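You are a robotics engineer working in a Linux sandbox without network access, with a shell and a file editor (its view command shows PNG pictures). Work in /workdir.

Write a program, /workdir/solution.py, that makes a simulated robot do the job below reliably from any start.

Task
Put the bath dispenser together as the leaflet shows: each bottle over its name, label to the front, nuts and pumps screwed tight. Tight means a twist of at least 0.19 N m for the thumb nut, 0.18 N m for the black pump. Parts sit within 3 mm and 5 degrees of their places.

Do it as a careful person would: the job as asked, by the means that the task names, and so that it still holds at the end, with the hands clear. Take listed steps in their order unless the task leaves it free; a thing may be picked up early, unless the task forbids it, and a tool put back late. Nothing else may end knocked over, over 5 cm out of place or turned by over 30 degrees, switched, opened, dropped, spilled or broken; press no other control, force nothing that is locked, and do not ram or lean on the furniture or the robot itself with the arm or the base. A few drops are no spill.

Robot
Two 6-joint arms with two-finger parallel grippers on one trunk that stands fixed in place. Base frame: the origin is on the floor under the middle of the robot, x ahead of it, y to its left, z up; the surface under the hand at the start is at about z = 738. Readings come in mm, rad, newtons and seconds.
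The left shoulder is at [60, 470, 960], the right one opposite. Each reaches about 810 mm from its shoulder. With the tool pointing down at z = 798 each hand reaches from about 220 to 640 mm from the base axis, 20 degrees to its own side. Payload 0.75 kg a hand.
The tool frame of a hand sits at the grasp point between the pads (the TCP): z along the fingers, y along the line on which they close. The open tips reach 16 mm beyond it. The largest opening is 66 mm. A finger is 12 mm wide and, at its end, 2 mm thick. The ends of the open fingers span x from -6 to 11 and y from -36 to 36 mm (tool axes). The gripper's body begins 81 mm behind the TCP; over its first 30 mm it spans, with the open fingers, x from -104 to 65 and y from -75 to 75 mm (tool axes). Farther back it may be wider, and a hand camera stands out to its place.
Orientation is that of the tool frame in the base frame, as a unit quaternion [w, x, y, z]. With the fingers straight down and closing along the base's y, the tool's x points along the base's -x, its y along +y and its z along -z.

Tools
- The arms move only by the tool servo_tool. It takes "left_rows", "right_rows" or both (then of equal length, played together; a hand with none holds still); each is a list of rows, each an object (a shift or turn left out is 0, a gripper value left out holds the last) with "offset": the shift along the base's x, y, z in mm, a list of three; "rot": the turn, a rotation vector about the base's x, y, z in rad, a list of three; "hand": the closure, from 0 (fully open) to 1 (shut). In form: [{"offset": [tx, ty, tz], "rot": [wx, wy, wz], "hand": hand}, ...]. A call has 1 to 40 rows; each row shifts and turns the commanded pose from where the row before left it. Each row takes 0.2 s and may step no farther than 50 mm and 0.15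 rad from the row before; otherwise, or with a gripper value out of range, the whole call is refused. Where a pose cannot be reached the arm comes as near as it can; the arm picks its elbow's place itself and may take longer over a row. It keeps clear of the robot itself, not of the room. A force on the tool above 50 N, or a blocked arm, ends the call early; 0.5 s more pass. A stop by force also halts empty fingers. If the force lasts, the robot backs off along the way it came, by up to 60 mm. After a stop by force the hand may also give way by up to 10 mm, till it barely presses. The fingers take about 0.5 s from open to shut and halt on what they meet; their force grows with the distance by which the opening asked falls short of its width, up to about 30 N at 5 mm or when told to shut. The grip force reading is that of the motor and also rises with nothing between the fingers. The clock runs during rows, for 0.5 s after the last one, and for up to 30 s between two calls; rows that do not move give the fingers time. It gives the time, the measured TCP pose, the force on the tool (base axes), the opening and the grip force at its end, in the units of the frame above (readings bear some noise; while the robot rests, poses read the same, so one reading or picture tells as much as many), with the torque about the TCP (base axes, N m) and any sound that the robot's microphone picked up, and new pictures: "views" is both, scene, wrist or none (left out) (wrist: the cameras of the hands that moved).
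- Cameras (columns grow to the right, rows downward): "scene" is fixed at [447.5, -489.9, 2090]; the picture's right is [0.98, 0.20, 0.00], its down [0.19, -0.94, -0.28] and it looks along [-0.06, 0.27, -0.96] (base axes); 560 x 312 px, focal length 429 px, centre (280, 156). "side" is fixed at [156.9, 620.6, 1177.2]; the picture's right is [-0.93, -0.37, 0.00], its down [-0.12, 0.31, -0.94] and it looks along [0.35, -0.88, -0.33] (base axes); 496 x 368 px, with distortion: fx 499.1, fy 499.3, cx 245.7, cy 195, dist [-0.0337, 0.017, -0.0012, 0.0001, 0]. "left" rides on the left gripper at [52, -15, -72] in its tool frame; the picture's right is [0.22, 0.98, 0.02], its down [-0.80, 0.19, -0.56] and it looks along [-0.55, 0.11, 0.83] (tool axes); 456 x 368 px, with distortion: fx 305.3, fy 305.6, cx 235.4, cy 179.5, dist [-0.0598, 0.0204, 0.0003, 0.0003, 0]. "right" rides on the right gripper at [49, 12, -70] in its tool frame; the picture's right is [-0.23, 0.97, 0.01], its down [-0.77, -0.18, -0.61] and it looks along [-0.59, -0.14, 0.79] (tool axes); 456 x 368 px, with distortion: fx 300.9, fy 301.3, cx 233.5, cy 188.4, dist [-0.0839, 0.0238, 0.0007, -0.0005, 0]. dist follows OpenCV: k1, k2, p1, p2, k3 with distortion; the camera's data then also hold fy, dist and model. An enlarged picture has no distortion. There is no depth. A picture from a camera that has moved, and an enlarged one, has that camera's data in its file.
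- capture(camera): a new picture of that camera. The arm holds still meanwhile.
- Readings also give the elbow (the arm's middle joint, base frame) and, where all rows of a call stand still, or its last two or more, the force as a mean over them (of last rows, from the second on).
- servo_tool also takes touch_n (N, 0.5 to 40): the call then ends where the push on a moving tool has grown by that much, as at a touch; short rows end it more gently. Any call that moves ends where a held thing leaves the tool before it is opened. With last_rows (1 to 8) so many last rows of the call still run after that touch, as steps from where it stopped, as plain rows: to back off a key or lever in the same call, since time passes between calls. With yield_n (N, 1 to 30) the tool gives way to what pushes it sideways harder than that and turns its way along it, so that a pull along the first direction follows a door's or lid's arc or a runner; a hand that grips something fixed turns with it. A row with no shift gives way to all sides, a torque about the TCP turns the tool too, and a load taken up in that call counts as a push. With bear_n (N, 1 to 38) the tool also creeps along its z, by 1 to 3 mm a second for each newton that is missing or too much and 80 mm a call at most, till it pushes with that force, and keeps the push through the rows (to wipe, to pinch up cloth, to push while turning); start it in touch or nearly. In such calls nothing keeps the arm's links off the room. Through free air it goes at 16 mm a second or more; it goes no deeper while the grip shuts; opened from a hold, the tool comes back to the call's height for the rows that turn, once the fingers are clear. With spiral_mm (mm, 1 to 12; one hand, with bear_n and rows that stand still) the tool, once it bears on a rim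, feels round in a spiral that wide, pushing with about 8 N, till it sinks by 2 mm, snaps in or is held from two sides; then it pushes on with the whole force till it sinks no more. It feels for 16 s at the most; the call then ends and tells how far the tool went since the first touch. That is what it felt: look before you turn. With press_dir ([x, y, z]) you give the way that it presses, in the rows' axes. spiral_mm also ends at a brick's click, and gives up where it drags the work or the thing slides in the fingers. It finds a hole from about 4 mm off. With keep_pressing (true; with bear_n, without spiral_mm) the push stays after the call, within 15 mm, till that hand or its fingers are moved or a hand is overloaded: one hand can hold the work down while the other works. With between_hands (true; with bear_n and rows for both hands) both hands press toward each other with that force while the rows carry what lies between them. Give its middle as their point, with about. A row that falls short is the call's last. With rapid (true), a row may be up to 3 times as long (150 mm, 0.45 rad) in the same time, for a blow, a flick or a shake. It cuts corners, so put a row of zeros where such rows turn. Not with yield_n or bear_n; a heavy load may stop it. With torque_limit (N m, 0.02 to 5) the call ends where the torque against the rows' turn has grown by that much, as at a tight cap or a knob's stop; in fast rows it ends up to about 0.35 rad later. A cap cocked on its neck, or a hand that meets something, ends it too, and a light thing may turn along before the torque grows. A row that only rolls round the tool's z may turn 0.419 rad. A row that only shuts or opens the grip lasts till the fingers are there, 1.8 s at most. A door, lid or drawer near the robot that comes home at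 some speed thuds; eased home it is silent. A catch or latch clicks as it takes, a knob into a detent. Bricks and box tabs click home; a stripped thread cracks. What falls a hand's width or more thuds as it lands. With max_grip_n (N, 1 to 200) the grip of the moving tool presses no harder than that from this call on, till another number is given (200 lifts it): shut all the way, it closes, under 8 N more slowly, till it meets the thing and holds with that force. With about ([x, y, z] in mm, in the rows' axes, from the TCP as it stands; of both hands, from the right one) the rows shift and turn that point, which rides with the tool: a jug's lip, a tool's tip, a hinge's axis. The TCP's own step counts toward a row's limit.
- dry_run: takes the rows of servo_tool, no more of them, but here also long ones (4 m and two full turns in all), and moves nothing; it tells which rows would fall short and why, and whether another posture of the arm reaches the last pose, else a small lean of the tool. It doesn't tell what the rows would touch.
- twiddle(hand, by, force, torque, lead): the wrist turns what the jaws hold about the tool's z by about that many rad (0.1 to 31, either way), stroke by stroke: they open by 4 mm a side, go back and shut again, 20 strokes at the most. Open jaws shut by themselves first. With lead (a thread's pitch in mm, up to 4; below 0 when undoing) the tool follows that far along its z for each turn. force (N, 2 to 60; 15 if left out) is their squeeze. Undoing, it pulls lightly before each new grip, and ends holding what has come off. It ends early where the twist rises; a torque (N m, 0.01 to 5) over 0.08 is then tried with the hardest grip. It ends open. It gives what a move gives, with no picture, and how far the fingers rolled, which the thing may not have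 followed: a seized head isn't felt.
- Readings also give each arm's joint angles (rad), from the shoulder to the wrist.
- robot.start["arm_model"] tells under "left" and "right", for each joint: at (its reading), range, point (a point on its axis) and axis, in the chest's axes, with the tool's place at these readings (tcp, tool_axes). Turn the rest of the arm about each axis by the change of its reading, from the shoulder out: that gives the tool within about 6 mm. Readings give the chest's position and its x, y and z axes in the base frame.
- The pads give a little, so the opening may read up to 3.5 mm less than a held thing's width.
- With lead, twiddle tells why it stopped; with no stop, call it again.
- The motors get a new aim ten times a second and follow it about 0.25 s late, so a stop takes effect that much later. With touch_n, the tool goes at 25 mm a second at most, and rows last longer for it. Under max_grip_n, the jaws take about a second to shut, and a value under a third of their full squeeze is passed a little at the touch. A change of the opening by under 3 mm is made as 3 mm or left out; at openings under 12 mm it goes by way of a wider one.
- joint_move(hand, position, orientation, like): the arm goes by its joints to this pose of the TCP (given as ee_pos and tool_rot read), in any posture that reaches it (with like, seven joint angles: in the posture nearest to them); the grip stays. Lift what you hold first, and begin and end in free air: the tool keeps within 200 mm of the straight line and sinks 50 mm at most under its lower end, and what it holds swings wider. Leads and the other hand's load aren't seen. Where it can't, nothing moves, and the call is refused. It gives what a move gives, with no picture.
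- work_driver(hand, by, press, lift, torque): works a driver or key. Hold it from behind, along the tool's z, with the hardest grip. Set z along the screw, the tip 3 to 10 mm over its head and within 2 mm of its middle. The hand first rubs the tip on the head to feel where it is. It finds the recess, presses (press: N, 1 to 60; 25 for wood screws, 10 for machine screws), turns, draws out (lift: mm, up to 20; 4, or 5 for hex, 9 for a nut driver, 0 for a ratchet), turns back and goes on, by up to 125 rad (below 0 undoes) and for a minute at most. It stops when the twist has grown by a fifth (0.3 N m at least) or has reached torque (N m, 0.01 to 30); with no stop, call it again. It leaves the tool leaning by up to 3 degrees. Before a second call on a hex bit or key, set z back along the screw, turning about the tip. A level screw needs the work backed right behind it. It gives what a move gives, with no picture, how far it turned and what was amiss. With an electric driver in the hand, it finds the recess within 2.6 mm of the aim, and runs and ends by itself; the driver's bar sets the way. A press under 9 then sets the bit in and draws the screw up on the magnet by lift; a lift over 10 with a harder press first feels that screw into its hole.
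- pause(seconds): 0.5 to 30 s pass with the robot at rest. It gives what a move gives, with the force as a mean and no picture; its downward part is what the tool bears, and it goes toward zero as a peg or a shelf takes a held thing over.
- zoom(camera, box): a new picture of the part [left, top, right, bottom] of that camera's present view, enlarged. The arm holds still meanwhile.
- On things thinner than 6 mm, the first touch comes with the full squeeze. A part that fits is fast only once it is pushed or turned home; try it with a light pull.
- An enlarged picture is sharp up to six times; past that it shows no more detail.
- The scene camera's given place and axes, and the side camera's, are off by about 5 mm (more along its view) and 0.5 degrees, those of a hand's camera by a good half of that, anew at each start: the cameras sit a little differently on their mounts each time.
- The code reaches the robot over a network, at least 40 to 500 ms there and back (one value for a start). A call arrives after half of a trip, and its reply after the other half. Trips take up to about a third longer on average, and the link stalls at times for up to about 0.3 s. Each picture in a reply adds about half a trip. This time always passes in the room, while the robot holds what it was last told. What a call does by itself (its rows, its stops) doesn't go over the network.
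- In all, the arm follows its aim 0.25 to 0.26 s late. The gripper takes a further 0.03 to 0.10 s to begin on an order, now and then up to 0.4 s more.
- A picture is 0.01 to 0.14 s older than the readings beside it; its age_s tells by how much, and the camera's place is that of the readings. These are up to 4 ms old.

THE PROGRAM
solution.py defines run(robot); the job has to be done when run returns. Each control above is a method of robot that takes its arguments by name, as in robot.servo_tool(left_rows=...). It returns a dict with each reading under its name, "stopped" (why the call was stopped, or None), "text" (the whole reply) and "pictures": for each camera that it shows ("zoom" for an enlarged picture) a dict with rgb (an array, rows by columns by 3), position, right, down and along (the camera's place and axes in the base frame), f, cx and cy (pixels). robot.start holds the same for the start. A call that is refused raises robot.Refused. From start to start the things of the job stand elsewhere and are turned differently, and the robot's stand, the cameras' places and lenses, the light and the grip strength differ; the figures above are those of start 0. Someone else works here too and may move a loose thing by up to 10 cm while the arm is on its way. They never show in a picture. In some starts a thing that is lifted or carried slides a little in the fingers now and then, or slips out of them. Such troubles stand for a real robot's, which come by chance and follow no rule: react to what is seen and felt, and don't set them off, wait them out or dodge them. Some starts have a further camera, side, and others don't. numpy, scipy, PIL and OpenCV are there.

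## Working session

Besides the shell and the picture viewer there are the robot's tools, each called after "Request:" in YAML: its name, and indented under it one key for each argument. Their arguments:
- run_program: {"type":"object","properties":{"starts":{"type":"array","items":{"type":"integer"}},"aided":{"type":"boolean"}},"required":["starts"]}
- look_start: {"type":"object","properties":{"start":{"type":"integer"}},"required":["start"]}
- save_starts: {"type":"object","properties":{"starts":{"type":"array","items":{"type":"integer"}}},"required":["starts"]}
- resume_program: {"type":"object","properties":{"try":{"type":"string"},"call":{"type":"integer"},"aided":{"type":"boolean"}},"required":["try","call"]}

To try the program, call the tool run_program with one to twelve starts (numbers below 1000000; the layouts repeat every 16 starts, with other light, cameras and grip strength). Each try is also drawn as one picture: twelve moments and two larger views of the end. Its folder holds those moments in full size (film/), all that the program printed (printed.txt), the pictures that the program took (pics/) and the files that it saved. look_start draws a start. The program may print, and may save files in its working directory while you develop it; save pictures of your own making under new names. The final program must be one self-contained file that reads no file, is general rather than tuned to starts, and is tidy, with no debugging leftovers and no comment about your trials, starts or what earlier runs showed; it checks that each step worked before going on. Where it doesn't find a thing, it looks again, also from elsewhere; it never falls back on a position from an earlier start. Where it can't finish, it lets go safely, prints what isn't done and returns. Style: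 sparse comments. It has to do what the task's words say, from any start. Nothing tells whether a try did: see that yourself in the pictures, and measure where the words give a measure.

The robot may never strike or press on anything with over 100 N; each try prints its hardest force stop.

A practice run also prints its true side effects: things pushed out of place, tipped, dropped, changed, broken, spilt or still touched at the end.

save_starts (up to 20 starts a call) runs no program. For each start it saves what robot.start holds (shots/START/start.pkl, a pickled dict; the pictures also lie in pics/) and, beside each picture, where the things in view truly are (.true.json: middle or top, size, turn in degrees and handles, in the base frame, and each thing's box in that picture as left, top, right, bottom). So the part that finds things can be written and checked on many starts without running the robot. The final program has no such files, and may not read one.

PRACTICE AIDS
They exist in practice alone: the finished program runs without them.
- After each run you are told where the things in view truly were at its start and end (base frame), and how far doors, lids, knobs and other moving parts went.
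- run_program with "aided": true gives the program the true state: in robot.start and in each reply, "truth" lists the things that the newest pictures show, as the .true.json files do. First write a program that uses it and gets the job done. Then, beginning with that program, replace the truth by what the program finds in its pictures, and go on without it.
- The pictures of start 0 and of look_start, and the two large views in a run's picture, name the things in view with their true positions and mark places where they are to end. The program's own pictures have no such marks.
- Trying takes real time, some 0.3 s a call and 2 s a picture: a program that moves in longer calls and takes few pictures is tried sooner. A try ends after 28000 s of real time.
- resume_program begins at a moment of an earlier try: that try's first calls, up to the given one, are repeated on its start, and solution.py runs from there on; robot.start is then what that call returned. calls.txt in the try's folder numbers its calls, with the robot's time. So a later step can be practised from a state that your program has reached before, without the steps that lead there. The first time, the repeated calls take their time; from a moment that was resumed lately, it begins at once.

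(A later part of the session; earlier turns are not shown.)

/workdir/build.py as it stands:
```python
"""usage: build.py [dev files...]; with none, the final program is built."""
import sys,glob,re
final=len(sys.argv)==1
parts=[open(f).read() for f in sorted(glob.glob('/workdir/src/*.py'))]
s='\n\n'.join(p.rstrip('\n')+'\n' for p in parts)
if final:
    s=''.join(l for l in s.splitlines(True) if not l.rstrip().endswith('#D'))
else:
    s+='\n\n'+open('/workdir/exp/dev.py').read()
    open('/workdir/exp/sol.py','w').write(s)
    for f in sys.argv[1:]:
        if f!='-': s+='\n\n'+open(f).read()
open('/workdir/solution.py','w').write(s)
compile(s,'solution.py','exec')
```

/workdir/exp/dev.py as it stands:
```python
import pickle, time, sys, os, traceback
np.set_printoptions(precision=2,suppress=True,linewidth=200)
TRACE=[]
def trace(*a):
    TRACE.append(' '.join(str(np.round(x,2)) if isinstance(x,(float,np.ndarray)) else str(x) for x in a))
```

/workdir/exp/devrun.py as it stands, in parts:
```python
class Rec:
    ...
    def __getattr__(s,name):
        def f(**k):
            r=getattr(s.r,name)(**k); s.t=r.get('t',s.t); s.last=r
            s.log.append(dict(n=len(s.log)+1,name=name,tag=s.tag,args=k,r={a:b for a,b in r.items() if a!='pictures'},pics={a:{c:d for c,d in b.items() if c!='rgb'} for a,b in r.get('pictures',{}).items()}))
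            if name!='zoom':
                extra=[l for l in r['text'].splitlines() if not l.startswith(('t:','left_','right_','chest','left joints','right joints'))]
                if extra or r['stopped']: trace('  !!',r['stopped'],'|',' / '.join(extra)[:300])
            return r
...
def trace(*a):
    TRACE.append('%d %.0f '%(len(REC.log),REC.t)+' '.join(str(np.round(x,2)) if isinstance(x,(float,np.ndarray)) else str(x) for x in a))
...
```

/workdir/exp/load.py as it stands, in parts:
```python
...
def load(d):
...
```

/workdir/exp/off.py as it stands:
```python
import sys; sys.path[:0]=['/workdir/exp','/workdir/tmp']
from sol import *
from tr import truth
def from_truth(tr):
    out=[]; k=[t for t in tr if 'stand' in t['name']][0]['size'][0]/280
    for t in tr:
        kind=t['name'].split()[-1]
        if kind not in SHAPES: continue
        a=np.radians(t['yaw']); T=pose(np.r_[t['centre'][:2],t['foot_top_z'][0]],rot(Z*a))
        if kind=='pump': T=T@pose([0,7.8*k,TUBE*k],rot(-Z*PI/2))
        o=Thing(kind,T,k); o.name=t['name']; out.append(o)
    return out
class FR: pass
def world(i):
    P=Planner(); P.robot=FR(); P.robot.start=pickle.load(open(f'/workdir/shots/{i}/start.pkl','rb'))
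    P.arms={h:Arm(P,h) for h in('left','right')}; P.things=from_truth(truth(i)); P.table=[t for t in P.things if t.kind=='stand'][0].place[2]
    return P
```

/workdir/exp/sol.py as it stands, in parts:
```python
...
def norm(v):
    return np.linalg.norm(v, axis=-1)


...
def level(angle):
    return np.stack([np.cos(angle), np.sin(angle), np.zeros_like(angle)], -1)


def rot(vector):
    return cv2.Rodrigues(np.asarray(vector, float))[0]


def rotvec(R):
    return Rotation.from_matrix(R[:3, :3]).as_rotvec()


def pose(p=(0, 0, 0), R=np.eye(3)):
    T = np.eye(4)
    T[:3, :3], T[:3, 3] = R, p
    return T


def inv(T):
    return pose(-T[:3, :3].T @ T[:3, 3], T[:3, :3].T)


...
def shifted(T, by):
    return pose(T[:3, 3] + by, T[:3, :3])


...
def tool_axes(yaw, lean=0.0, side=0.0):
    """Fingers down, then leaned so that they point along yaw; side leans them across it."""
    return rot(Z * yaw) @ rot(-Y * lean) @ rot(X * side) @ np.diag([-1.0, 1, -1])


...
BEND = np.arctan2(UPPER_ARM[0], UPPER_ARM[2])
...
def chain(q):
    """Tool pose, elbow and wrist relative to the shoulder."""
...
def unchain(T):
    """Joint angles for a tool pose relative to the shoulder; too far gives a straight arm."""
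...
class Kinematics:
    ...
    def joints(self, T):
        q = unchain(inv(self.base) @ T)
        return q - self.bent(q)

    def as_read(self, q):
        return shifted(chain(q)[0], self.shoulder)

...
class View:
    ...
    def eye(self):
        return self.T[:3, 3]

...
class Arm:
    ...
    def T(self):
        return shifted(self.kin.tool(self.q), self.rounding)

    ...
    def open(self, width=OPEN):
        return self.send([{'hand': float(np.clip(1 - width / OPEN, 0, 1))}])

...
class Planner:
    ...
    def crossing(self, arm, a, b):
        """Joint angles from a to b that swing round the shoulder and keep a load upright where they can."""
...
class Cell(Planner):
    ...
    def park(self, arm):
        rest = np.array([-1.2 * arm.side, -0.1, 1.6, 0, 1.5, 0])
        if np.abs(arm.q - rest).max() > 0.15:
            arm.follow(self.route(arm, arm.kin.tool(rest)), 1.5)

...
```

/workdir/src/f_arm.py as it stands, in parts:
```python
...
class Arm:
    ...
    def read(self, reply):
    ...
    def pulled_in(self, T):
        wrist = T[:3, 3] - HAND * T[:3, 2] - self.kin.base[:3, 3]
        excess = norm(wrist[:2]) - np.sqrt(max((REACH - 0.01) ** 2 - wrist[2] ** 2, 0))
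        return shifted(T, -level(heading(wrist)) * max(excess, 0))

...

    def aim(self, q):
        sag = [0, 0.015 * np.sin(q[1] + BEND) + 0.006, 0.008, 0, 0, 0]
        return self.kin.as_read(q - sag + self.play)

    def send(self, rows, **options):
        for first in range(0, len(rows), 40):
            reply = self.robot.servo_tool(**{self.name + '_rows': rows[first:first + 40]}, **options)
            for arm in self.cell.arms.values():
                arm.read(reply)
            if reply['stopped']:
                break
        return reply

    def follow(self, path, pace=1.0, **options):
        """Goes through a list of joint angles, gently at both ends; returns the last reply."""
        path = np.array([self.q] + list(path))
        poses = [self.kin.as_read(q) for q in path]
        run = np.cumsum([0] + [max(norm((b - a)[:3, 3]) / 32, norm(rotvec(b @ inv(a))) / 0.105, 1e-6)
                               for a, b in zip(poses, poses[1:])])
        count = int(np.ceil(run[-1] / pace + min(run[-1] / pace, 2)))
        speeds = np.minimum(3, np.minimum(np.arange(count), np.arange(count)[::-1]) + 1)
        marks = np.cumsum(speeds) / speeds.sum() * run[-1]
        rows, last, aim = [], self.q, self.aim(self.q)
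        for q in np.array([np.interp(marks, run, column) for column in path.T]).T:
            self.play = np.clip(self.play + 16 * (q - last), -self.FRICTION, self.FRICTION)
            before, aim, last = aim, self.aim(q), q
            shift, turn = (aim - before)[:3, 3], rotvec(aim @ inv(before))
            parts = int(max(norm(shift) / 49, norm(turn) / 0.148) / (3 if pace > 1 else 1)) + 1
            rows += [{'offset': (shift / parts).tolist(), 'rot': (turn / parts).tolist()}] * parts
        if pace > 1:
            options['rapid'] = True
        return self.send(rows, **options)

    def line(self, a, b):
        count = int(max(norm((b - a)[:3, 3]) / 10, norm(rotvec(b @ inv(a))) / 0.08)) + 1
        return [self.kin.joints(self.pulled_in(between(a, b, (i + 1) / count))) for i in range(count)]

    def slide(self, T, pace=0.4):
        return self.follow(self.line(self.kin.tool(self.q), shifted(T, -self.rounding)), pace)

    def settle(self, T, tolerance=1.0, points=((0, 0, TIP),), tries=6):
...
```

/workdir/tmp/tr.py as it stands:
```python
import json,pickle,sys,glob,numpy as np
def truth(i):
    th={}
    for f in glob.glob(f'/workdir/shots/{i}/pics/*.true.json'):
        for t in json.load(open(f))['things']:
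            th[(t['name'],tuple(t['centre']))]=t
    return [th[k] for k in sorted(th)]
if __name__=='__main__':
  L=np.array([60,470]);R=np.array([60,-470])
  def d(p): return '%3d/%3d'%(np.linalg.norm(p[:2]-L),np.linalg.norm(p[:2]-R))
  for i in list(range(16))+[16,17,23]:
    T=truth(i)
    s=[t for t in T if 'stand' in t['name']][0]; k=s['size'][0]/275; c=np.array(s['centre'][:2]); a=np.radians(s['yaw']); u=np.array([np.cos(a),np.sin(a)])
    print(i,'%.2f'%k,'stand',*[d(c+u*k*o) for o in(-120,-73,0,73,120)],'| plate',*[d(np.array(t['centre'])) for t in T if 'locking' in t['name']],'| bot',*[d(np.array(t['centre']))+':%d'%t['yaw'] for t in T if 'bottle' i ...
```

```bash
cd /workdir && grep -v "settle" runs/013_start0/trace.txt | sed -n '13,400p' | sed 's/np.float64//g; s/  */ /g' | cut -c1-150 | awk 'NR<=34 || NR>=88'
```

```text
98 137 gripped 47.1 [-2.1 -0.1 -2.4 0.1 0.2 -0.5]
99 137 spy pic#34 [('o bottle', [562.0, 58.0, 803.0], -111.0, 0, [738.0, 869.0])]
100 139 lifted 47.1 [ 5.1 -5.2 -8.9]
101 139 inhand (0.6143212914466858, 207) [ 3.8 2.2 0. 0.7 -1.7 -3.3] tilt 1.36
102 139 spy pic#36 [('o bottle', [560.0, 60.0, 827.0], -111.0, 1, [762.0, 893.0])]
107 152 opened [ 0.4 -1. 1. -0.3 -0.2 -0.2]
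110 154 placed (0.6052178740501404, 209) [-2. -2.4 0.3 -0.3 -0.2 -1.2]
111 154 spy pic#38 [('o bottle', [286.0, 79.0, 803.0], -88.0, 0, [738.0, 868.0])]
116 171 look bottle right 0.09 48.9 (0.8139257431030273, 230) [-0. -0.5 -0. 0. -0. 2.6]
126 181 gripped 47.1 [-0.4 2.1 -1.1 -0.2 0.1 -0.2]
127 181 spy pic#40 [('o bottle', [283.0, 79.0, 803.0], -88.0, 0, [738.0, 869.0])]
128 183 lifted 47.1 [ 1.4 3.9 -9. ]
129 183 inhand (0.792489230632782, 231) [-0.5 -0.7 0.9 0.6 -0.2 -0.8] tilt 0.76
130 183 spy pic#42 [('o bottle', [284.0, 78.0, 830.0], -89.0, 0, [764.0, 895.0])]
134 190 stand (0.677466630935669, 64) [ 0.5 -0.7 -0. -0. -0. -0.8]
135 190 inhand (0.7991786003112793, 233) [ 1.4 -0.9 -2.1 -0.2 -0.1 2.7] tilt 0.22
147 201 spy pic#46 [('o bottle', [475.0, -84.0, 847.0], -98.0, 0, [782.0, 913.0])]
148 202 down 24.45 [-0.8 0.2 27.8 0.1 0. -0.1] [3.6 1.9 1.8] 47.1
149 204 down 20.45 [-0.2 -0.5 18.7 -0.2 0.1 0.5] [1.4 0.7 2.3] 47.1
150 205 down 16.45 [ 0. -1.1 15.8 0.1 -0.2 0.5] [-8.7 -7.9 0. ] 47.1
151 206 down 12.45 [-0.3 -1.2 11.7 -0.1 -0.1 0.4] [-9.3 -8.6 0. ] 47.1
152 207 down 8.45 [-0.3 -0.6 9.6 0. -0.1 0.4] [-5.8 -5.6 2.6] 47.1
153 208 down 4.45 [-1.3 0.5 6. 0.3 0.3 0.1] [ 0.5 -0.3 4.2] 47.1
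154 209 down 0.45 [-1.2 0.4 1.3 0.1 0.2 0.1] [-12.8 -11.3 0.5] 47.1
155 210 down 0.0 [-1.1 0.4 -0.1 0.1 0.1 -0. ] [4.2 3.9 4.2] 47.1
156 211 down -4.0 [-1.1 0.7 -1.9 0.3 0.1 0.1] [3.4 2.5 6.3] 47.1
157 211 inhand (0.8199705481529236, 193) [ 0.1 -0.4 0.8 -0.2 -0.4 -0.3] tilt 0.29
158 211 spy pic#48 [('o bottle', [476.0, -84.0, 817.0], -98.0, 0, [752.0, 882.0])]
160 213 opened [ 1.4 1.5 -0.2 -0.1 -0.5 -2. ]
163 216 placed (0.8451440930366516, 220) [-0.1 -0.2 -1. -0.1 -0.5 -1.1]
164 216 spy pic#50 [('o bottle', [475.0, -84.0, 817.0], -97.0, 0, [752.0, 882.0])]
167 225 look bottle right 0.0 48.9 (0.8916466236114502, 261) [-0. 0.3 0. 0. 0. -0.5]
174 233 gripped 47.1 [-0.6 0.3 2.1 0.2 0.1 0.3]
175 233 spy pic#52 [('r bottle', [340.0, -11.0, 803.0], -92.0, 0, [738.0, 868.0])]
298 379 gripped 42.4 [ 0.6 1.1 1.4 -0.1 0.3 0.1]
299 379 spy pic#82 [('ng plate', [593.0, -132.0, 752.0], -105.0, 0, [750.0, 755.0]), ('ate rest', [590.0, -133.0, 744.0], -92.0, 0, [738.0, 750.0])]
300 381 lifted 42.4 [ 8.1 3.9 -8.1]
301 381 inhand (0.9271847605705261, 227) [-1. -1.2 0.1 -0.3 0.1 0.4] tilt 0.83
302 381 spy pic#84 [('ng plate', [592.0, -133.0, 779.0], -105.0, 1, [776.0, 783.0]), ('ate rest', [590.0, -133.0, 744.0], -92.0, 0, [738.0, 750.0])]
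306 386 stand (0.0, 0) [0. 0. 0. 0. 0. 0.]
307 386 inhand (0.878878653049469, 228) [ 0.1 0.2 0.2 0. 0.1 -0.1] tilt 0.04
319 397 spy pic#88 []
320 398 down 27.39 [-0.1 -0.4 28.3 0.2 0.2 0. ] [1.7 1.4 2.5] 42.4
321 399 down 23.39 [ 0.4 -0.5 23. -0.2 -0.1 -0.1] [-10.7 -5.7 -0.1] 42.4
322 400 down 19.39 [ 0.2 0.3 19.3 -0.3 -0.2 0.1] [-2.9 -2.7 1.9] 42.4
323 402 down 15.39 [-0.5 -0. 14.1 0.3 0.3 0.2] [1.9 0.2 0.9] 42.4
324 403 down 11.39 [ 0. -0.2 13.4 0.2 0.2 0. ] [-10.3 -5.1 -0.5] 42.4
325 404 down 7.39 [-0. 0.2 8.1 -0.1 0. -0.2] [-0.8 0.8 3. ] 42.4
326 405 down 3.39 [ 0.1 0.3 6.3 -0.2 -0.1 -0.3] [-6.3 -5. 6.6] 42.4
327 406 down 0.0 [-2.1 0.9 6.7 0.3 0.7 0.3] [-0.4 -1.8 14.3] 42.6
328 408 down -4.0 [-2. 1.3 6.2 0.9 0.9 -0.1] [-4.1 -5.8 26.4] 42.6
329 408 inhand (0.8982041478157043, 156) [ 0.2 -0.2 -0.4 -0.1 -0. 0.2] tilt 1.17
330 408 spy pic#90 []
332 411 opened [-0.6 1.3 6.7 0.6 0.8 -0. ]
335 414 placed (0.6360231637954712, 184) [-3. -0.9 3.4 0.6 0.8 0.6]
336 414 spy pic#92 [('ng plate', [470.0, -154.0, 858.0], -96.0, 0, [856.0, 860.0])]
339 420 look nut right 0 24.45 (0.8377606272697449, 124) [-0.1 0.4 0. 0. 0. -0.3]
346 427 gripped 22.9 [-0.4 0.3 0.5 -0. 0. -0.2]
347 427 spy pic#94 [('humb nut', [318.0, -215.0, 746.0], -79.0, 0, [738.0, 754.0])]
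348 429 lifted 22.9 [ 1. 0.8 -8.8]
349 429 inhand (0.914105236530304, 78) [-0.5 -0. 0.1 0.4 0.1 -0. ] tilt 0.37
350 429 spy pic#96 [('humb nut', [318.0, -216.0, 769.0], -79.0, 0, [762.0, 777.0])]
353 434 stand (0.7010524868965149, 322) [ 0.4 -0.1 -0. 0. 0. 0.1]
354 434 inhand (0.9298335313796997, 77) [ 0.2 0.2 -0.2 -0.2 -0.1 0. ] tilt 0.4
364 442 spy pic#100 [('humb nut', [456.0, -274.0, 882.0], -79.0, 0, [874.0, 890.0])]
365 443 down 3.0 [-0.4 0.5 3.8 0. 0.1 -0.1] [1.1 0.4 3.7] 22.9
366 444 down 0.0 [ 0.1 -0. 0.4 0.1 0. 0.2] [2.4 0.8 4.8] 22.9
367 445 down -4.0 [ 0.1 0.1 -1.4 -0.2 -0.1 -0.2] [-2.2 -0.1 8.8] 22.9
368 445 inhand (0.979426383972168, 78) [-0.3 0.2 0.1 0.2 0.1 -0. ] tilt 0.45
369 445 spy pic#102 [('humb nut', [456.0, -273.0, 874.0], -79.0, 0, [866.0, 882.0])]
375 458 stroke 0 [(0.01), (0.03), (0.02), (-0.06), (0.1), (0.06)] 22.9 [-2.51 -1.54 18.46] [11.1 5.4 -0.4]
376 458 spy pic#103 [('humb nut', [456.0, -273.0, 874.0], 102.0, 0, [866.0, 882.0])]
381 466 seen (0.883271336555481, 130) [ -0.2 -0.1 -1.5 -0.1 0.6 177.6]
390 482 stroke 1 [(-0.01), (-0.01), (0.05), (0.05), (0.04), (0.05)] 22.9 [-2.52 -1.56 17.35] [13.8 6.3 -3.2]
391 482 spy pic#105 [('humb nut', [456.0, -273.0, 873.0], -78.0, 0, [865.0, 881.0])]
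396 490 seen (0.8819839954376221, 131) [-0.1 -0. -1.8 -0.4 -0.1 -2.4]
406 507 stroke 2 [(-0.04), (-0.06), (0.07), (0.08), (0.09), (0.01)] 22.9 [-2.42 -1.66 16.55] [13.5 6. -3. ]
407 507 spy pic#107 [('humb nut', [456.0, -273.0, 873.0], 102.0, 0, [865.0, 881.0])]
412 515 seen (0.8358551859855652, 130) [ -0. -0.1 -2.7 -0.1 0.6 178.6]
421 531 stroke 3 [(0.02), (0.05), (0.0), (-0.05), (0.04), (0.09)] 22.9 [-2.41 -1.75 17.36] [ 7.6 4.4 -4.8]
422 531 spy pic#109 [('humb nut', [456.0, -273.0, 872.0], -78.0, 0, [864.0, 880.0])]
427 540 seen (0.8725972175598145, 130) [-0. -0.1 -3.3 -0.4 -0.1 -2.7]
436 556 stroke 4 [(-0.01), (0.02), (0.09), (0.08), (0.03), (0.05)] 22.9 [-2.72 -1.77 16.54] [10.7 4.9 -2.5]
437 556 spy pic#111 [('humb nut', [456.0, -273.0, 872.0], 102.0, 0, [864.0, 880.0])]
442 564 seen (0.8678216934204102, 130) [ -0.2 -0.1 -3.3 -0.1 0.6 179.1]
452 581 stroke 5 [(0.08), (0.02), (0.11), (0.08), (0.09), (0.08)] 22.6 [-0.92 -0.78 15.33] [ 7.5 3.1 -1.3]
453 581 spy pic#113 [('humb nut', [457.0, -273.0, 871.0], -78.0, 0, [863.0, 879.0])]
458 590 seen (0.881470799446106, 130) [-0.1 -0. -3.9 -0.4 -0.1 0.2]
467 606 stroke 6 [(0.08), (0.0), (-0.04), (-0.03), (0.04), (0.02)] 22.6 [-0.71 -0.68 13.33] [ 4.6 1.6 -6.7]
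468 606 spy pic#115 [('humb nut', [457.0, -273.0, 871.0], 102.0, 0, [863.0, 879.0])]
473 614 seen (0.8665966391563416, 130) [ -0.1 -0. -4. -0.1 0.6 178.4]
483 632 stroke 7 [(0.0), (-0.01), (-0.03), (0.05), (0.02), (0.09)] 22.9 [-2.52 -1.47 15.15] [11.7 6.4 0.1]
484 632 spy pic#117 [('humb nut', [457.0, -273.0, 870.0], -78.0, 0, [863.0, 878.0])]
489 640 seen (0.8756820559501648, 130) [-0.3 -0.1 -4.8 -0.4 -0.1 -3. ]
498 656 stroke 8 [(-0.04), (0.04), (0.06), (0.08), (0.06), (0.09)] 22.6 [-1.72 -0.97 13.75] [ 6.2 3. -5.4]
499 656 spy pic#119 [('humb nut', [457.0, -273.0, 870.0], 102.0, 0, [862.0, 878.0])]
504 664 seen (0.838534414768219, 130) [ -0. -0.1 -5.4 -0.1 0.6 176.4]
513 681 stroke 9 [(-0.02), (0.0), (0.01), (0.04), (0.06), (0.08)] 22.6 [-1.52 -0.88 13.04] [15.2 6.3 -4.5]
514 681 spy pic#121 [('humb nut', [456.0, -273.0, 869.0], -78.0, 0, [862.0, 877.0])]
519 689 seen (0.8492920994758606, 130) [-0.2 -0.1 -5.8 -0.4 -0.1 -1.3]
528 705 stroke 10 [(-0.03), (0.03), (-0.01), (0.08), (0.03), (0.07)] 22.9 [-2.52 -1.66 14.06] [10.9 4.8 -4.7]
529 705 spy pic#123 [('humb nut', [457.0, -273.0, 869.0], 102.0, 0, [861.0, 877.0])]
534 714 seen (0.8700231313705444, 130) [ -0.2 -0.1 -6.3 -0.1 0.6 175.3]
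543 730 stroke 11 [(0.12), (-0.01), (0.05), (0.04), (0.09), (0.08)] 22.9 [-1.84 -1.37 13.17] [15.4 8.7 -2.5]
544 730 spy pic#125 [('humb nut', [457.0, -273.0, 868.0], -77.0, 0, [861.0, 876.0])]
549 739 seen (0.8466892838478088, 130) [-0.1 0. -6.3 -0.4 -0.1 -5.6]
557 754 !! stopped in row 7 (right hand): the held thing left the tool; the commanded pose is now the measured one | stopped in row 7 (right hand): th
558 756 stroke 12 [(-0.01), (0.18), (0.34), (0.23), (0.0), (0.07)] 0.0 [ 6.53 8.99 15.67] [-2.8 -0.7 2. ]
559 756 spy pic#127 [('humb nut', [452.0, -279.0, 868.0], -153.0, 0, [860.0, 876.0])]
564 764 seen (0.34826210141181946, 129) [ -0. -0.1 -8.3 -0.1 0.6 174.7]
568 769 !! stopped in row 3 (right hand): the force on the tool passed its limit at 50 N (the readings are from after the stop); the commanded pose is
569 770 !! None | stops so far: 1, the hardest at 50 N
570 772 !! None | stops so far: 1, the hardest at 50 N
571 773 !! None | stops so far: 1, the hardest at 50 N
572 774 !! None | stops so far: 1, the hardest at 50 N
573 776 !! None | stops so far: 1, the hardest at 50 N
574 778 !! None | stops so far: 1, the hardest at 50 N
575 780 !! None | stops so far: 1, the hardest at 50 N
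576 782 !! None | stops so far: 1, the hardest at 50 N
577 784 !! None | stops so far: 1, the hardest at 50 N
578 786 !! None | stops so far: 1, the hardest at 50 N
578 786 stroke 13 [(0.28), (0.28), (0.17), (0.03), (-0.03), (0.0)] 0.0 [ 6.15 -6.01 24.98] [17.8 11.2 23.2]
579 786 spy pic#129 [('humb nut', [456.0, -278.0, 868.0], -153.0, 0, [860.0, 876.0])]
580 788 !! None | stops so far: 1, the hardest at 50 N
581 790 !! None | stops so far: 1, the hardest at 50 N
582 794 !! None | stops so far: 1, the hardest at 50 N
583 794 !! None | stops so far: 1, the hardest at 50 N
584 794 seen (0.35934990644454956, 76) [ 0.1 -0.1 -12.5 -0.4 -0.1 -9.6]
585 797 !! None | stops so far: 1, the hardest at 50 N
586 800 !! None | stops so far: 1, the hardest at 50 N
587 801 !! None | stops so far: 1, the hardest at 50 N
588 801 look pump right 0 31.3 (0.8037696480751038, 147) [-0.1 0. 0. -0. -0. 0.1]
589 802 !! None | stops so far: 1, the hardest at 50 N
590 803 !! None | stops so far: 1, the hardest at 50 N
591 804 !! None | stops so far: 1, the hardest at 50 N
592 806 !! None | stops so far: 1, the hardest at 50 N
593 806 !! None | stops so far: 1, the hardest at 50 N
594 807 !! None | stops so far: 1, the hardest at 50 N
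594 807 gripped 30.4 [ 0.3 0.5 1. 0.1 -0. 0.2]
595 807 spy pic#132 [('ack pump', [441.0, -428.0, 818.0], 4.0, 0, [754.0, 882.0]), ('mp block', [441.0, -420.0, 789.0], -86.0, 0, [738.0, 841.0])]
596 811 !! None | stops so far: 1, the hardest at 50 N
596 811 lifted 30.4 [ 3. 0.3 -6.2]
597 811 inhand (0.7431060075759888, 156) [-0.3 -0.5 0.2 -0. 0.3 -0.2] tilt 0.39
598 811 spy pic#134 [('ack pump', [441.0, -428.0, 915.0], 4.0, 0, [852.0, 979.0]), ('mp block', [441.0, -420.0, 789.0], -86.0, 0, [738.0, 841.0])]
599 816 !! None | stops so far: 1, the hardest at 50 N
601 816 stand (0.4031681418418884, 132) [-0. -3.3 0. 0. 0. -0.8]
602 816 inhand (0.8198381662368774, 153) [ 0.2 -0.1 -0.1 0.4 1.2 0.1] tilt 1.39
603 817 !! None | stops so far: 1, the hardest at 50 N
604 818 !! None | stops so far: 1, the hardest at 50 N
605 818 spy pic#138 [('ack pump', [465.0, -163.0, 949.0], 3.0, 1, [885.0, 1014.0])]
606 819 !! None | stops so far: 1, the hardest at 50 N
606 819 down 99.76 [ -0.7 -0.7 101. 0.1 -0.1 -0.2] [15.7 11. 3.2] 30.4
607 821 !! None | stops so far: 1, the hardest at 50 N
607 821 down 87.76 [ -2.1 -0.2 100. 1.1 0.9 0.2] [10.4 8.1 11.6] 30.4
608 821 inhand (0.7223186492919922, 154) [ 0.1 0.1 0.2 -0.5 -2.5 -0. ] tilt 1.32
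609 821 spy pic#140 [('ack pump', [466.0, -161.0, 946.0], 3.0, 1, [882.0, 1010.0])]
610 823 !! None | stops so far: 1, the hardest at 50 N
611 825 !! None | stops so far: 1, the hardest at 50 N
612 827 !! None | stops so far: 1, the hardest at 50 N
613 829 !! None | stops so far: 1, the hardest at 50 N
614 832 !! None | stops so far: 1, the hardest at 50 N
615 834 !! None | stops so far: 1, the hardest at 50 N
615 834 stroke 0 [(0.08), (0.08), (0.08), (-0.01), (0.03), (0.0)] 30.4 [ -0.82 -7.5 119.47] [12.8 9.6 10.8]
616 834 spy pic#141 [('ack pump', [465.0, -149.0, 946.0], -177.0, 4, [881.0, 1012.0])]
617 836 !! None | stops so far: 1, the hardest at 50 N
618 837 !! None | stops so far: 1, the hardest at 50 N
619 841 !! None | stops so far: 1, the hardest at 50 N
620 842 !! None | stops so far: 1, the hardest at 50 N
621 842 seen (0.42866748571395874, 171) [ -0.6 -0.4 95.7 0.5 0.3 -175.7]
622 844 !! None | stops so far: 1, the hardest at 50 N
623 845 !! None | stops so far: 1, the hardest at 50 N
624 846 !! None | stops so far: 1, the hardest at 50 N
625 847 !! None | stops so far: 1, the hardest at 50 N
626 849 !! None | stops so far: 1, the hardest at 50 N
627 851 !! None | stops so far: 1, the hardest at 50 N
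628 853 !! None | stops so far: 1, the hardest at 50 N
629 855 !! None | stops so far: 1, the hardest at 50 N
630 857 !! None | stops so far: 1, the hardest at 50 N
631 859 !! None | stops so far: 1, the hardest at 50 N
631 859 stroke 1 [(0.0), (0.02), (0.03), (0.01), (0.04), (0.04)] 0.0 [ -0.93 -1.07 122.87] [ 4.9 4.2 -0.5]
632 859 spy pic#143 []
633 861 !! None | stops so far: 1, the hardest at 50 N
634 862 !! None | stops so far: 1, the hardest at 50 N
635 867 !! None | stops so far: 1, the hardest at 50 N
636 867 !! None | stops so far: 1, the hardest at 50 N
637 867 seen (0.41700124740600586, 159) [-0.6 -0.4 98.7 0.2 -0.3 2.5]
638 870 !! None | stops so far: 1, the hardest at 50 N
639 870 !! None | stops so far: 1, the hardest at 50 N
640 872 !! None | stops so far: 1, the hardest at 50 N
641 874 !! None | stops so far: 1, the hardest at 50 N
642 876 !! None | stops so far: 1, the hardest at 50 N
643 878 !! None | stops so far: 1, the hardest at 50 N
644 880 !! None | stops so far: 1, the hardest at 50 N
645 882 !! None | stops so far: 1, the hardest at 50 N
646 884 !! None | stops so far: 1, the hardest at 50 N
646 884 stroke 2 [(0.03), (0.01), (0.01), (0.03), (0.0), (0.02)] 0.0 [ 2.37 -3.11 118.88] [ 7.7 6.1 -0.7]
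647 884 spy pic#145 []
648 885 !! None | stops so far: 1, the hardest at 50 N
649 887 !! None | stops so far: 1, the hardest at 50 N
650 891 !! None | stops so far: 1, the hardest at 50 N
651 892 !! None | stops so far: 1, the hardest at 50 N
652 892 seen (0.38845232129096985, 147) [ -0.6 -0.4 99.3 0.5 0.3 -175.4]
653 894 !! None | stops so far: 1, the hardest at 50 N
654 895 !! None | stops so far: 1, the hardest at 50 N
655 896 !! None | stops so far: 1, the hardest at 50 N
656 898 !! None | stops so far: 1, the hardest at 50 N
657 900 !! None | stops so far: 1, the hardest at 50 N
658 902 !! None | stops so far: 1, the hardest at 50 N
659 904 !! None | stops so far: 1, the hardest at 50 N
660 906 !! None | stops so far: 1, the hardest at 50 N
661 908 !! None | stops so far: 1, the hardest at 50 N
661 908 stroke 3 [(0.0), (-0.02), (0.02), (0.03), (0.03), (0.05)] 0.0 [ 1.18 0.23 118.85] [17.2 13.8 3.5]
662 908 spy pic#147 []
663 910 !! None | stops so far: 1, the hardest at 50 N
664 912 !! None | stops so far: 1, the hardest at 50 N
665 916 !! None | stops so far: 1, the hardest at 50 N
666 917 !! None | stops so far: 1, the hardest at 50 N
667 917 seen (0.40250810980796814, 155) [ -0.6 -0.3 100.5 0.2 -0.3 1.1]
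668 919 !! None | stops so far: 1, the hardest at 50 N
669 920 !! None | stops so far: 1, the hardest at 50 N
670 921 !! None | stops so far: 1, the hardest at 50 N
671 923 !! None | stops so far: 1, the hardest at 50 N
672 925 !! None | stops so far: 1, the hardest at 50 N
673 927 !! None | stops so far: 1, the hardest at 50 N
674 929 !! None | stops so far: 1, the hardest at 50 N
675 931 !! None | stops so far: 1, the hardest at 50 N
676 933 !! None | stops so far: 1, the hardest at 50 N
676 933 stroke 4 [(0.02), (0.03), (0.05), (0.02), (0.01), (0.01)] 0.0 [ 1.57 -1.91 116.87] [12.9 9.5 0.9]
677 933 spy pic#149 []
678 935 !! None | stops so far: 1, the hardest at 50 N
679 937 !! None | stops so far: 1, the hardest at 50 N
680 941 !! None | stops so far: 1, the hardest at 50 N
681 942 !! None | stops so far: 1, the hardest at 50 N
682 942 seen (0.37457892298698425, 155) [ -0.6 -0.3 99.5 0.5 0.3 -173.4]
683 944 !! None | stops so far: 1, the hardest at 50 N
684 945 !! None | stops so far: 1, the hardest at 50 N
685 946 !! None | stops so far: 1, the hardest at 50 N
686 948 !! None | stops so far: 1, the hardest at 50 N
687 950 !! None | stops so far: 1, the hardest at 50 N
688 952 !! None | stops so far: 1, the hardest at 50 N
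689 954 !! None | stops so far: 1, the hardest at 50 N
690 956 !! None | stops so far: 1, the hardest at 50 N
691 958 !! None | stops so far: 1, the hardest at 50 N
691 958 stroke 5 [(0.0), (0.01), (0.02), (0.0), (-0.01), (0.0)] 0.0 [ 0.87 -0.19 119.07] [-1. 0.4 -3.8]
692 958 spy pic#151 []
693 960 !! None | stops so far: 1, the hardest at 50 N
694 961 !! None | stops so far: 1, the hardest at 50 N
695 965 !! None | stops so far: 1, the hardest at 50 N
696 966 !! None | stops so far: 1, the hardest at 50 N
697 966 seen (0.4247290790081024, 155) [-0.6 -0.4 98. 0.2 -0.3 1.2]
698 968 !! None | stops so far: 1, the hardest at 50 N
699 969 !! None | stops so far: 1, the hardest at 50 N
700 970 !! None | stops so far: 1, the hardest at 50 N
701 972 !! None | stops so far: 1, the hardest at 50 N
702 974 !! None | stops so far: 1, the hardest at 50 N
703 976 !! None | stops so far: 1, the hardest at 50 N
704 978 !! None | stops so far: 1, the hardest at 50 N
705 980 !! None | stops so far: 1, the hardest at 50 N
706 982 !! None | stops so far: 1, the hardest at 50 N
706 982 stroke 6 [(0.04), (0.0), (-0.02), (0.0), (0.02), (0.0)] 0.0 [ 1.88 -1.11 116.07] [17.6 14.5 3.2]
707 982 spy pic#153 []
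708 984 !! None | stops so far: 1, the hardest at 50 N
709 986 !! None | stops so far: 1, the hardest at 50 N
710 990 !! None | stops so far: 1, the hardest at 50 N
711 991 !! None | stops so far: 1, the hardest at 50 N
712 991 seen (0.3894227147102356, 150) [ -0.6 -0.4 98.3 0.5 0.3 -175.8]
713 993 !! None | stops so far: 1, the hardest at 50 N
714 994 !! None | stops so far: 1, the hardest at 50 N
715 995 !! None | stops so far: 1, the hardest at 50 N
716 997 !! None | stops so far: 1, the hardest at 50 N
717 999 !! None | stops so far: 1, the hardest at 50 N
718 1001 !! None | stops so far: 1, the hardest at 50 N
719 1003 !! None | stops so far: 1, the hardest at 50 N
720 1005 !! None | stops so far: 1, the hardest at 50 N
721 1007 !! None | stops so far: 1, the hardest at 50 N
721 1007 stroke 7 [(0.0), (0.02), (0.02), (0.02), (0.02), (-0.01)] 0.0 [ 1.47 -2.31 117.46] [11.8 8.8 -0.6]
722 1007 spy pic#155 []
723 1009 !! None | stops so far: 1, the hardest at 50 N
724 1011 !! None | stops so far: 1, the hardest at 50 N
725 1015 !! None | stops so far: 1, the hardest at 50 N
726 1016 !! None | stops so far: 1, the hardest at 50 N
727 1016 seen (0.38631781935691833, 156) [-0.6 -0.3 98.2 0.2 -0.3 0.6]
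728 1018 !! None | stops so far: 1, the hardest at 50 N
```

```bash
cd /workdir
sed -i "s/'chest','left joints'/'chest','stops so far','stopped in','left joints'/" exp/devrun.py
sed -n '/^116 /,/^126 /p;/^135 /,/^147 /p;/^307 /,/^319 /p' runs/013_start0/trace.txt | grep settle | sed 's/  */ /g' | cut -c1-110;  sed -n '/^17[0-9] /,/^189 /p' runs/013_start12/trace.txt | grep -v settle | sed 's/  */ /g' | cut -c1-140 | head -14; grep -E "^8[0-9] .* (plate|stand)|look plate" runs/013_start0/trace.txt
```

```text
118 173 settle 1.5 [ 1.06 -0.77 -1.06] [ -1.21 -4.23 12.86 -0.69 -10.25 -2.22]
119 174 settle 3.7 [-0.58 0.12 -6.06] [ 1.83 -1.01 22.42 -0.28 -27.01 3.24]
120 175 settle 1.0 [-0.78 0.41 0.82] [ 1.83 -1.01 -0.58 -0.28 0.99 -1.76]
121 176 settle 1.4 [-1.17 -0.07 1.2 ] [ 1.83 3.99 -14.58 -0.28 16.99 3.24]
122 177 settle 1.6 [-0.78 0.17 -2.38] [ 1.83 0.99 6.42 -0.28 -9.01 0.24]
123 178 settle 2.6 [-0.79 1.33 3.41] [ 1.83 -1.01 -8.58 1.72 5.99 0.24]
124 179 settle 1.2 [ 0.92 -0.63 -0.97] [-3.17 -1.01 5.42 1.72 -4.01 -1.76]
136 192 settle 1.5 [ 0.08 0.14 -2.32] [ 1.78 1.77 3.93 -3.67 -7.34 0.57]
137 193 settle 1.3 [-0.22 0.96 0.77] [ 1.78 -1.23 0.93 0.33 -2.34 0.57]
138 194 settle 1.8 [-0.83 1.06 0.76] [ 1.78 -3.23 3.93 3.33 -4.34 -1.43]
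139 195 settle 1.8 [ 1.07 -1.15 1.97] [-4.22 -3.23 0.93 3.33 0.66 -3.43]
140 196 settle 3.0 [ 1.67 -1.64 2.6 ] [-4.22 -3.23 -3.07 -1.67 2.66 0.57]
141 197 settle 2.2 [0.38 1.27 1.88] [ 1.78 -1.23 -3.07 -1.67 -2.34 0.57]
142 198 settle 2.2 [-1.42 -0.06 -2.14] [ 1.78 1.77 1.93 -1.67 0.66 0.57]
143 198 settle 2.0 [-1.11 1.06 0.44] [ 1.78 5.77 -13.07 2.33 13.66 -1.43]
144 199 settle 2.7 [ 0.28 0.22 -4.53] [-0.22 5.77 3.93 0.33 -7.34 -1.43]
145 200 settle 0.7 [-0.11 0.06 -0.04] [ -0.22 5.77 -12.07 -1.67 11.66 3.57]
308 388 settle 2.3 [ 0.51 0.8 -2.76] [-0.11 5.5 -0.85 7.17 -6.98 -6.05]
309 389 settle 1.3 [ 0.54 -0.37 -0.34] [-0.11 2.5 -5.85 -5.83 6.02 9.95]
310 390 settle 1.1 [ 0.04 -0.17 1.26] [ 1.89 -1.5 -1.85 -5.83 4.02 5.95]
311 391 settle 0.9 [-0.47 0.62 0.55] [ 1.89 -1.5 1.15 1.17 -0.98 0.95]
312 392 settle 1.6 [-0.28 0.82 0.65] [ 1.89 -1.5 1.15 1.17 -2.98 -8.05]
313 392 settle 1.1 [-0.28 0.82 0.65] [ 1.89 -1.5 1.15 1.17 -2.98 -1.05]
314 393 settle 1.2 [0.42 0.02 0.96] [-0.11 -1.5 1.15 1.17 -2.98 2.95]
315 394 settle 1.3 [-0.58 -0.6 -1.05] [-2.11 2.5 1.15 1.17 2.02 -4.05]
316 395 settle 1.2 [0.82 0.02 0.45] [-2.11 2.5 -3.85 1.17 2.02 0.95]
317 396 settle 1.9 [-0.09 -1.3 -2.13] [-2.11 0.5 5.15 0.17 -4.98 -2.05]
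172 229 stand (0.6967993974685669, 149) [ 0.5 0.3 -0. 0. -0. -0. ]
173 229 inhand (0.5617002844810486, 233) [-2.4 1.3 0.6 1.3 2.8 5.7] tilt 3.35
185 239 spy pic#60 [('r bottle', [442.0, -165.0, 844.0], -99.0, 4, [780.0, 908.0])]
186 241 down 23.23 [-1. 1.6 30. 0.3 0.3 0. ] [-8.6 -8.5 44.1] 44.7
187 242 down 19.23 [-12.6 3.7 24.7 1.8 1.4 -0.2] [-4.1 -3.7 45.5] 44.9
188 244 !! stopped in row 5 (right hand): the force on the tool passed its limit at 50 N (the readings are from after the stop); the command
188 244 down 15.23 [-14.1 3.5 23.7 1.9 1.4 0.3] [9.2 8.8 0.7] 44.7
189 246 !! None | stops so far: 1, the hardest at 50 N
84 113 stand (0.7770823240280151, 7362) 0.98 0.98
84 113 plate (0.6519947052001953, 4121) [ 2.7  1.6 -0.1 -0.  -0.  -0.6]
290 370 look plate right 0.44 43.04 (0.8649950623512268, 233) [-0.2 -0.3 -0.2 -0.  -0.  -0. ]
```

```bash
cd /workdir && cat > tmp/sysid.py <<'E'
import sys; sys.path[:0]=['/workdir/exp']
from off import *
from scipy.optimize import least_squares
def series(run,h,st):
    L=pickle.load(open(f'/workdir/runs/{run}/log.pkl','rb')); s=1 if h=='right' else -1; sh=np.array([60,-470.*s,960]); r0=pickle.load(open(f'/workdir/shots/{st}/start.pkl','rb'))
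    p=np.array(r0[h+'_ee_pos'])-sh; R=np.eye(3); out=[]
    for e in L:
        if e['r'].get('stopped'): break
        rows=e['args'].get(h+'_rows')
        if not rows: continue
        P=[pose(p,R)]
        for r in rows: p=p+r.get('offset',0*Z); R=rot(r.get('rot',0*Z))@R; P.append(pose(p,R))
        out.append((e['n'],P,np.array(e['r'][h+'_joint angles'])[[0,1,3,4,5,6]]*[s,1,1,s,1,s],e['r'][h+'_grip_width'],e['r']))
    return out
if __name__=='__main__':
    S=series('013_start0','right',0); S=[s for s in S if s[0]<365]
    cmd=lambda T,x: unchain(pose(T[:3,3]+x[:3],T[:3,:3]@tool_axes(0)@rot(x[3:6])))
    Q=np.array([s[2] for s in S]); G=np.c_[np.ones(len(Q)),np.sin(Q[:,1]+BEND),np.sin(Q[:,1]+Q[:,2]),np.sin(Q[:,1]+Q[:,2]+Q[:,4])]
    def res(x):
        lag=np.array([cmd(s[1][-1],x) for s in S])-Q
        m=np.c_[0*G[:,0],G[:,1]*x[6]+G[:,2]*x[7],G[:,2]*x[8],0*G[:,0],G[:,3]*x[9],0*G[:,0]]
        return lag*1000-m
    o=least_squares(lambda x:(res(x)/[1,10,5,3,4,3]).ravel(),np.zeros(10),loss='soft_l1',x_scale=[1,1,1,.001,.001,.001,1,1,1,1]); print(o.x*[1,1,1,1e3,1e3,1e3,1,1,1,1])
    lag=res(o.x)[1:]; dq=np.diff(Q,axis=0)*1000; dc=np.diff([cmd(s[1][-1],o.x) for s in S],axis=0)*1000
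    for j in range(6):
        print(j,end=' ')
        for lo,hi in((1.5,6),(6,15),(15,50),(50,1e4)):
            m=(abs(dq[:,j])>lo)&(abs(dq[:,j])<=hi); v=lag[m,j]*np.sign(dq[m,j]); print('| %3d %5.1f %4.1f'%(m.sum(),np.median(v),1.48*np.median(abs(v-np.median(v)))),end=' ')
        print()
    for i,s in enumerate(S[1:]):
        if 135<s[0]<147 or 307<s[0]<319: print(s[0],len(s[1])-1,dc[i].round().astype(int),dq[i].round().astype(int),lag[i].round().astype(int))
E
python3 tmp/sysid.py
```

```text
[  0.98  -0.42   6.92  -3.12  -2.11  -2.5    6.67 -23.25  -5.16  -4.94]
0 |  41   1.9  2.9 |   5   3.1  2.0 |   1   0.9  0.0 |  23   1.4  2.8 
1 |  44   6.5  6.1 |  26   5.6  3.2 |  18   7.7 17.1 |  25   6.0 10.9 
2 |  55   5.3  5.7 |  34   3.1  4.0 |  23   5.2  8.8 |  29   3.3  7.3 
3 |  78   1.5  3.4 |  22   1.4  2.6 |  10  -0.2  1.7 |  13   2.1  4.8 
4 |  43   1.9  3.1 |  39   1.7  4.2 |  36   2.2  5.7 |  31   2.8  6.3 
5 |  69   1.7  3.4 |  33   0.9  3.8 |  14   0.3  3.7 |  24   2.3  3.2 
136 4 [  4   1  22 -11 -30  69] [  0   4  21  -3 -30  64] [ 1  5 -3 -5  3  4]
137 1 [ 1  1  6 -4 -9  0] [ 0  3  3 -4 -5  0] [ 2  3  0 -4  0  5]
138 1 [  1 -12 -12   4   0   0] [ 0  2 -3 -3  2  2] [  4 -11  -9   3  -3   3]
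139 1 [  1 -15  14   3  -4  -6] [ 6  0  3  0 -5  2] [ -1 -27   2   6  -2  -5]
140 1 [-6 -3 -7  3  6 -3] [ 0  0  4  5 -2 -4] [ -7 -29  -9   5   6  -4]
141 1 [-4 -5  7 -6  1  5] [-6 -2  0  0  5  0] [ -4 -32  -2  -1   2   1]
142 1 [  4  -2 -13  -2  -6   1] [ 0 -3 -5  0 -3  0] [ -1 -31 -10  -3  -1   2]
143 1 [ 2  8 18 -2 -3  1] [  0  -4  15  -4 -13   2] [  1 -19  -8   0   9   0]
144 1 [  2  21 -21   6  16  -5] [  2   0 -17   2  21   0] [  1   2 -11   4   4  -5]
145 1 [ -1   7  12   0 -11  -1] [  0   0  16   2 -19  -5] [  0   8 -15   2  13  -1]
146 1 [  2   5 -20  -6  14   8] [  0   6 -14  -2  14   5] [  2   8 -22  -1  13   2]
308 2 [  0  11  19  10 -27 -18] [  0  11  23   5 -28 -16] [-1  6  5 11 -7 -8]
309 1 [ -1   5   4   9 -10  -9] [  0   3   5  13 -13 -16] [-2  7  4  6 -4  0]
310 1 [  0   3 -15 -10   9  13] [-2  4 -4  0  2  4] [ 0  6 -7 -3  2  9]
311 1 [  3 -16  -5  -6   6   6] [ 0  0 -3 -7  5  5] [  3 -10  -9  -3   4  10]
312 1 [  1 -10  11   5  -4   1] [0 0 0 0 2 9] [  4 -20   2   3  -3   1]
313 1 [  2  -2   1   1  -3 -12] [ 0  0  0  0  0 -7] [  6 -21   3   4  -6  -4]
314 1 [ 2 -2  1  1 -3 -1] [ 2  0  0  0  0 -4] [  5 -23   4   5  -8  -1]
315 1 [-2 -2  0  1 -2  7] [ 2 -4  0  0 -5  7] [  1 -21   5   6  -5  -1]
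316 1 [-1 24  1  1  7 -6] [ 0  0  5  0  0 -5] [ 0  3  1  6  2 -2]
317 1 [ -1   3 -14   1   3   7] [ 0  2 -9  1  7  3] [-1  4 -4  6 -3  2]
318 1 [ -2   0  17   1 -11  -6] [ 0  0  7  2 -9 -3] [-3  4  6  5 -4 -2]
```

```bash
cd /workdir && python3 - <<'E'
s=open('src/f_arm.py').read()
a=s.index('    def aim(self, q):'); b=s.index('    def line(self')
s=s[:a]+'''    def aim(self, q):
        return q - [0, 0.015 * np.sin(q[1] + BEND) + 0.006, 0.008, 0, 0, 0] + self.play

    def send(self, rows, **options):
        for first in range(0, len(rows), 40):
            reply = self.robot.servo_tool(**{self.name + '_rows': rows[first:first + 40]}, **options)
            for arm in self.cell.arms.values():
                arm.read(reply)
            if reply['stopped']:
                break
        return reply

    def rows(self, aims, stride=1):
        poses, rows = [self.kin.as_read(q) for q in aims], []
        for a, b in zip(poses, poses[1:]):
            shift, turn = (b - a)[:3, 3], rotvec(b @ inv(a))
            parts = int(max(norm(shift) / 49, norm(turn) / 0.148) / stride) + 1
            rows += [{'offset': (shift / parts).tolist(), 'rot': (turn / parts).tolist()} for _ in range(parts)]
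        return rows

    def follow(self, path, pace=1.0, **options):
        """Goes through a list of joint angles, gently at both ends; returns the last reply."""
        path = np.array([self.q] + list(path))
        poses = [self.kin.as_read(q) for q in path]
        run = np.cumsum([0] + [max(norm((b - a)[:3, 3]) / 32, norm(rotvec(b @ inv(a))) / 0.105, 1e-6)
                               for a, b in zip(poses, poses[1:])])
        count = int(np.ceil(run[-1] / pace + np.clip(run[-1] / pace, 1, 2)))
        speeds = np.minimum(3, np.minimum(np.arange(count), np.arange(count)[::-1]) + 1)
        marks = np.cumsum(speeds) / speeds.sum() * run[-1]
        aims, last = [self.aim(self.q)], self.q
        for q in np.array([np.interp(marks, run, column) for column in path.T]).T:
            self.play, last = np.clip(self.play + 16 * (q - last), -self.FRICTION, self.FRICTION), q
            aims.append(self.aim(q))
        # The controller ignores tiny steps, so the last row takes a larger one within the shoulder's friction.
        aims[-2][1] -= np.copysign(3.0, self.play[1]) / norm(poses[-1][:3, 3] - self.kin.shoulder)
        if pace > 1:
            options['rapid'] = True
        return self.send(self.rows(aims, 3 if pace > 1 else 1), **options)

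'''+s[b:]
open('src/f_arm.py','w').write(s)
E
cat > exp/e7.py <<'E'
def main(robot):
    global REACH
    C=Cell(robot); r=C.arms['right']; C.park(C.arms['left']); rng=np.random.default_rng(0)
    P=lambda d,z=960: pose(r.kin.shoulder+level(0.7)*d+(z-960)*Z,tool_axes(0.7))
    r.follow(C.crossing(r,r.q,r.kin.joints(P(500))))
    for d in(450,550):
        E=[]
        for i in range(7):
            T=shifted(P(d,925),rng.normal(size=3)*4); r.slide(shifted(T,25*Z+rng.normal(size=3)*5)); r.slide(T); e=[]
            for j in range(5):
                e.append((T-r.T)[:3,3]); trace(d,i,e[-1],(r.kin.joints(T)-r.q)*1000,r.play*1000)
                if j<4: r.slide(T)
            E.append(e)
        E=np.array(E); print(d,'xy',np.sqrt((E[...,:2]**2).sum(-1).mean(0)),'z',np.sqrt((E[...,2]**2).mean(0)))
    REACH=604
    for pace in(0.2,0.7):
      for rad in(575,583,590,595):
        d=np.sqrt(rad**2-200**2); r.slide(P(d-50)); o=r.slide(P(d),pace); a=(norm(chain(r.q)[2]).round(),norm(r.force).round())
        o2=r.slide(r.pulled_in(shifted(P(d),40*Z-level(0.7)*16)),pace); f2=norm(r.force).round(); o3=r.slide(shifted(r.T,-level(0.7)*3),pace); f3=norm(r.force).round(); o4=r.slide(P(d-80,1000),pace)
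        print(pace,rad,*a,f2,f3,[int(bool(x['stopped'])) for x in(o,o2,o3,o4)],end='; ')
        if any(x['stopped'] for x in(o,o2,o3,o4)): break
E
python3 build.py exp/devrun.py exp/e7.py
```

```text
(no output)
```

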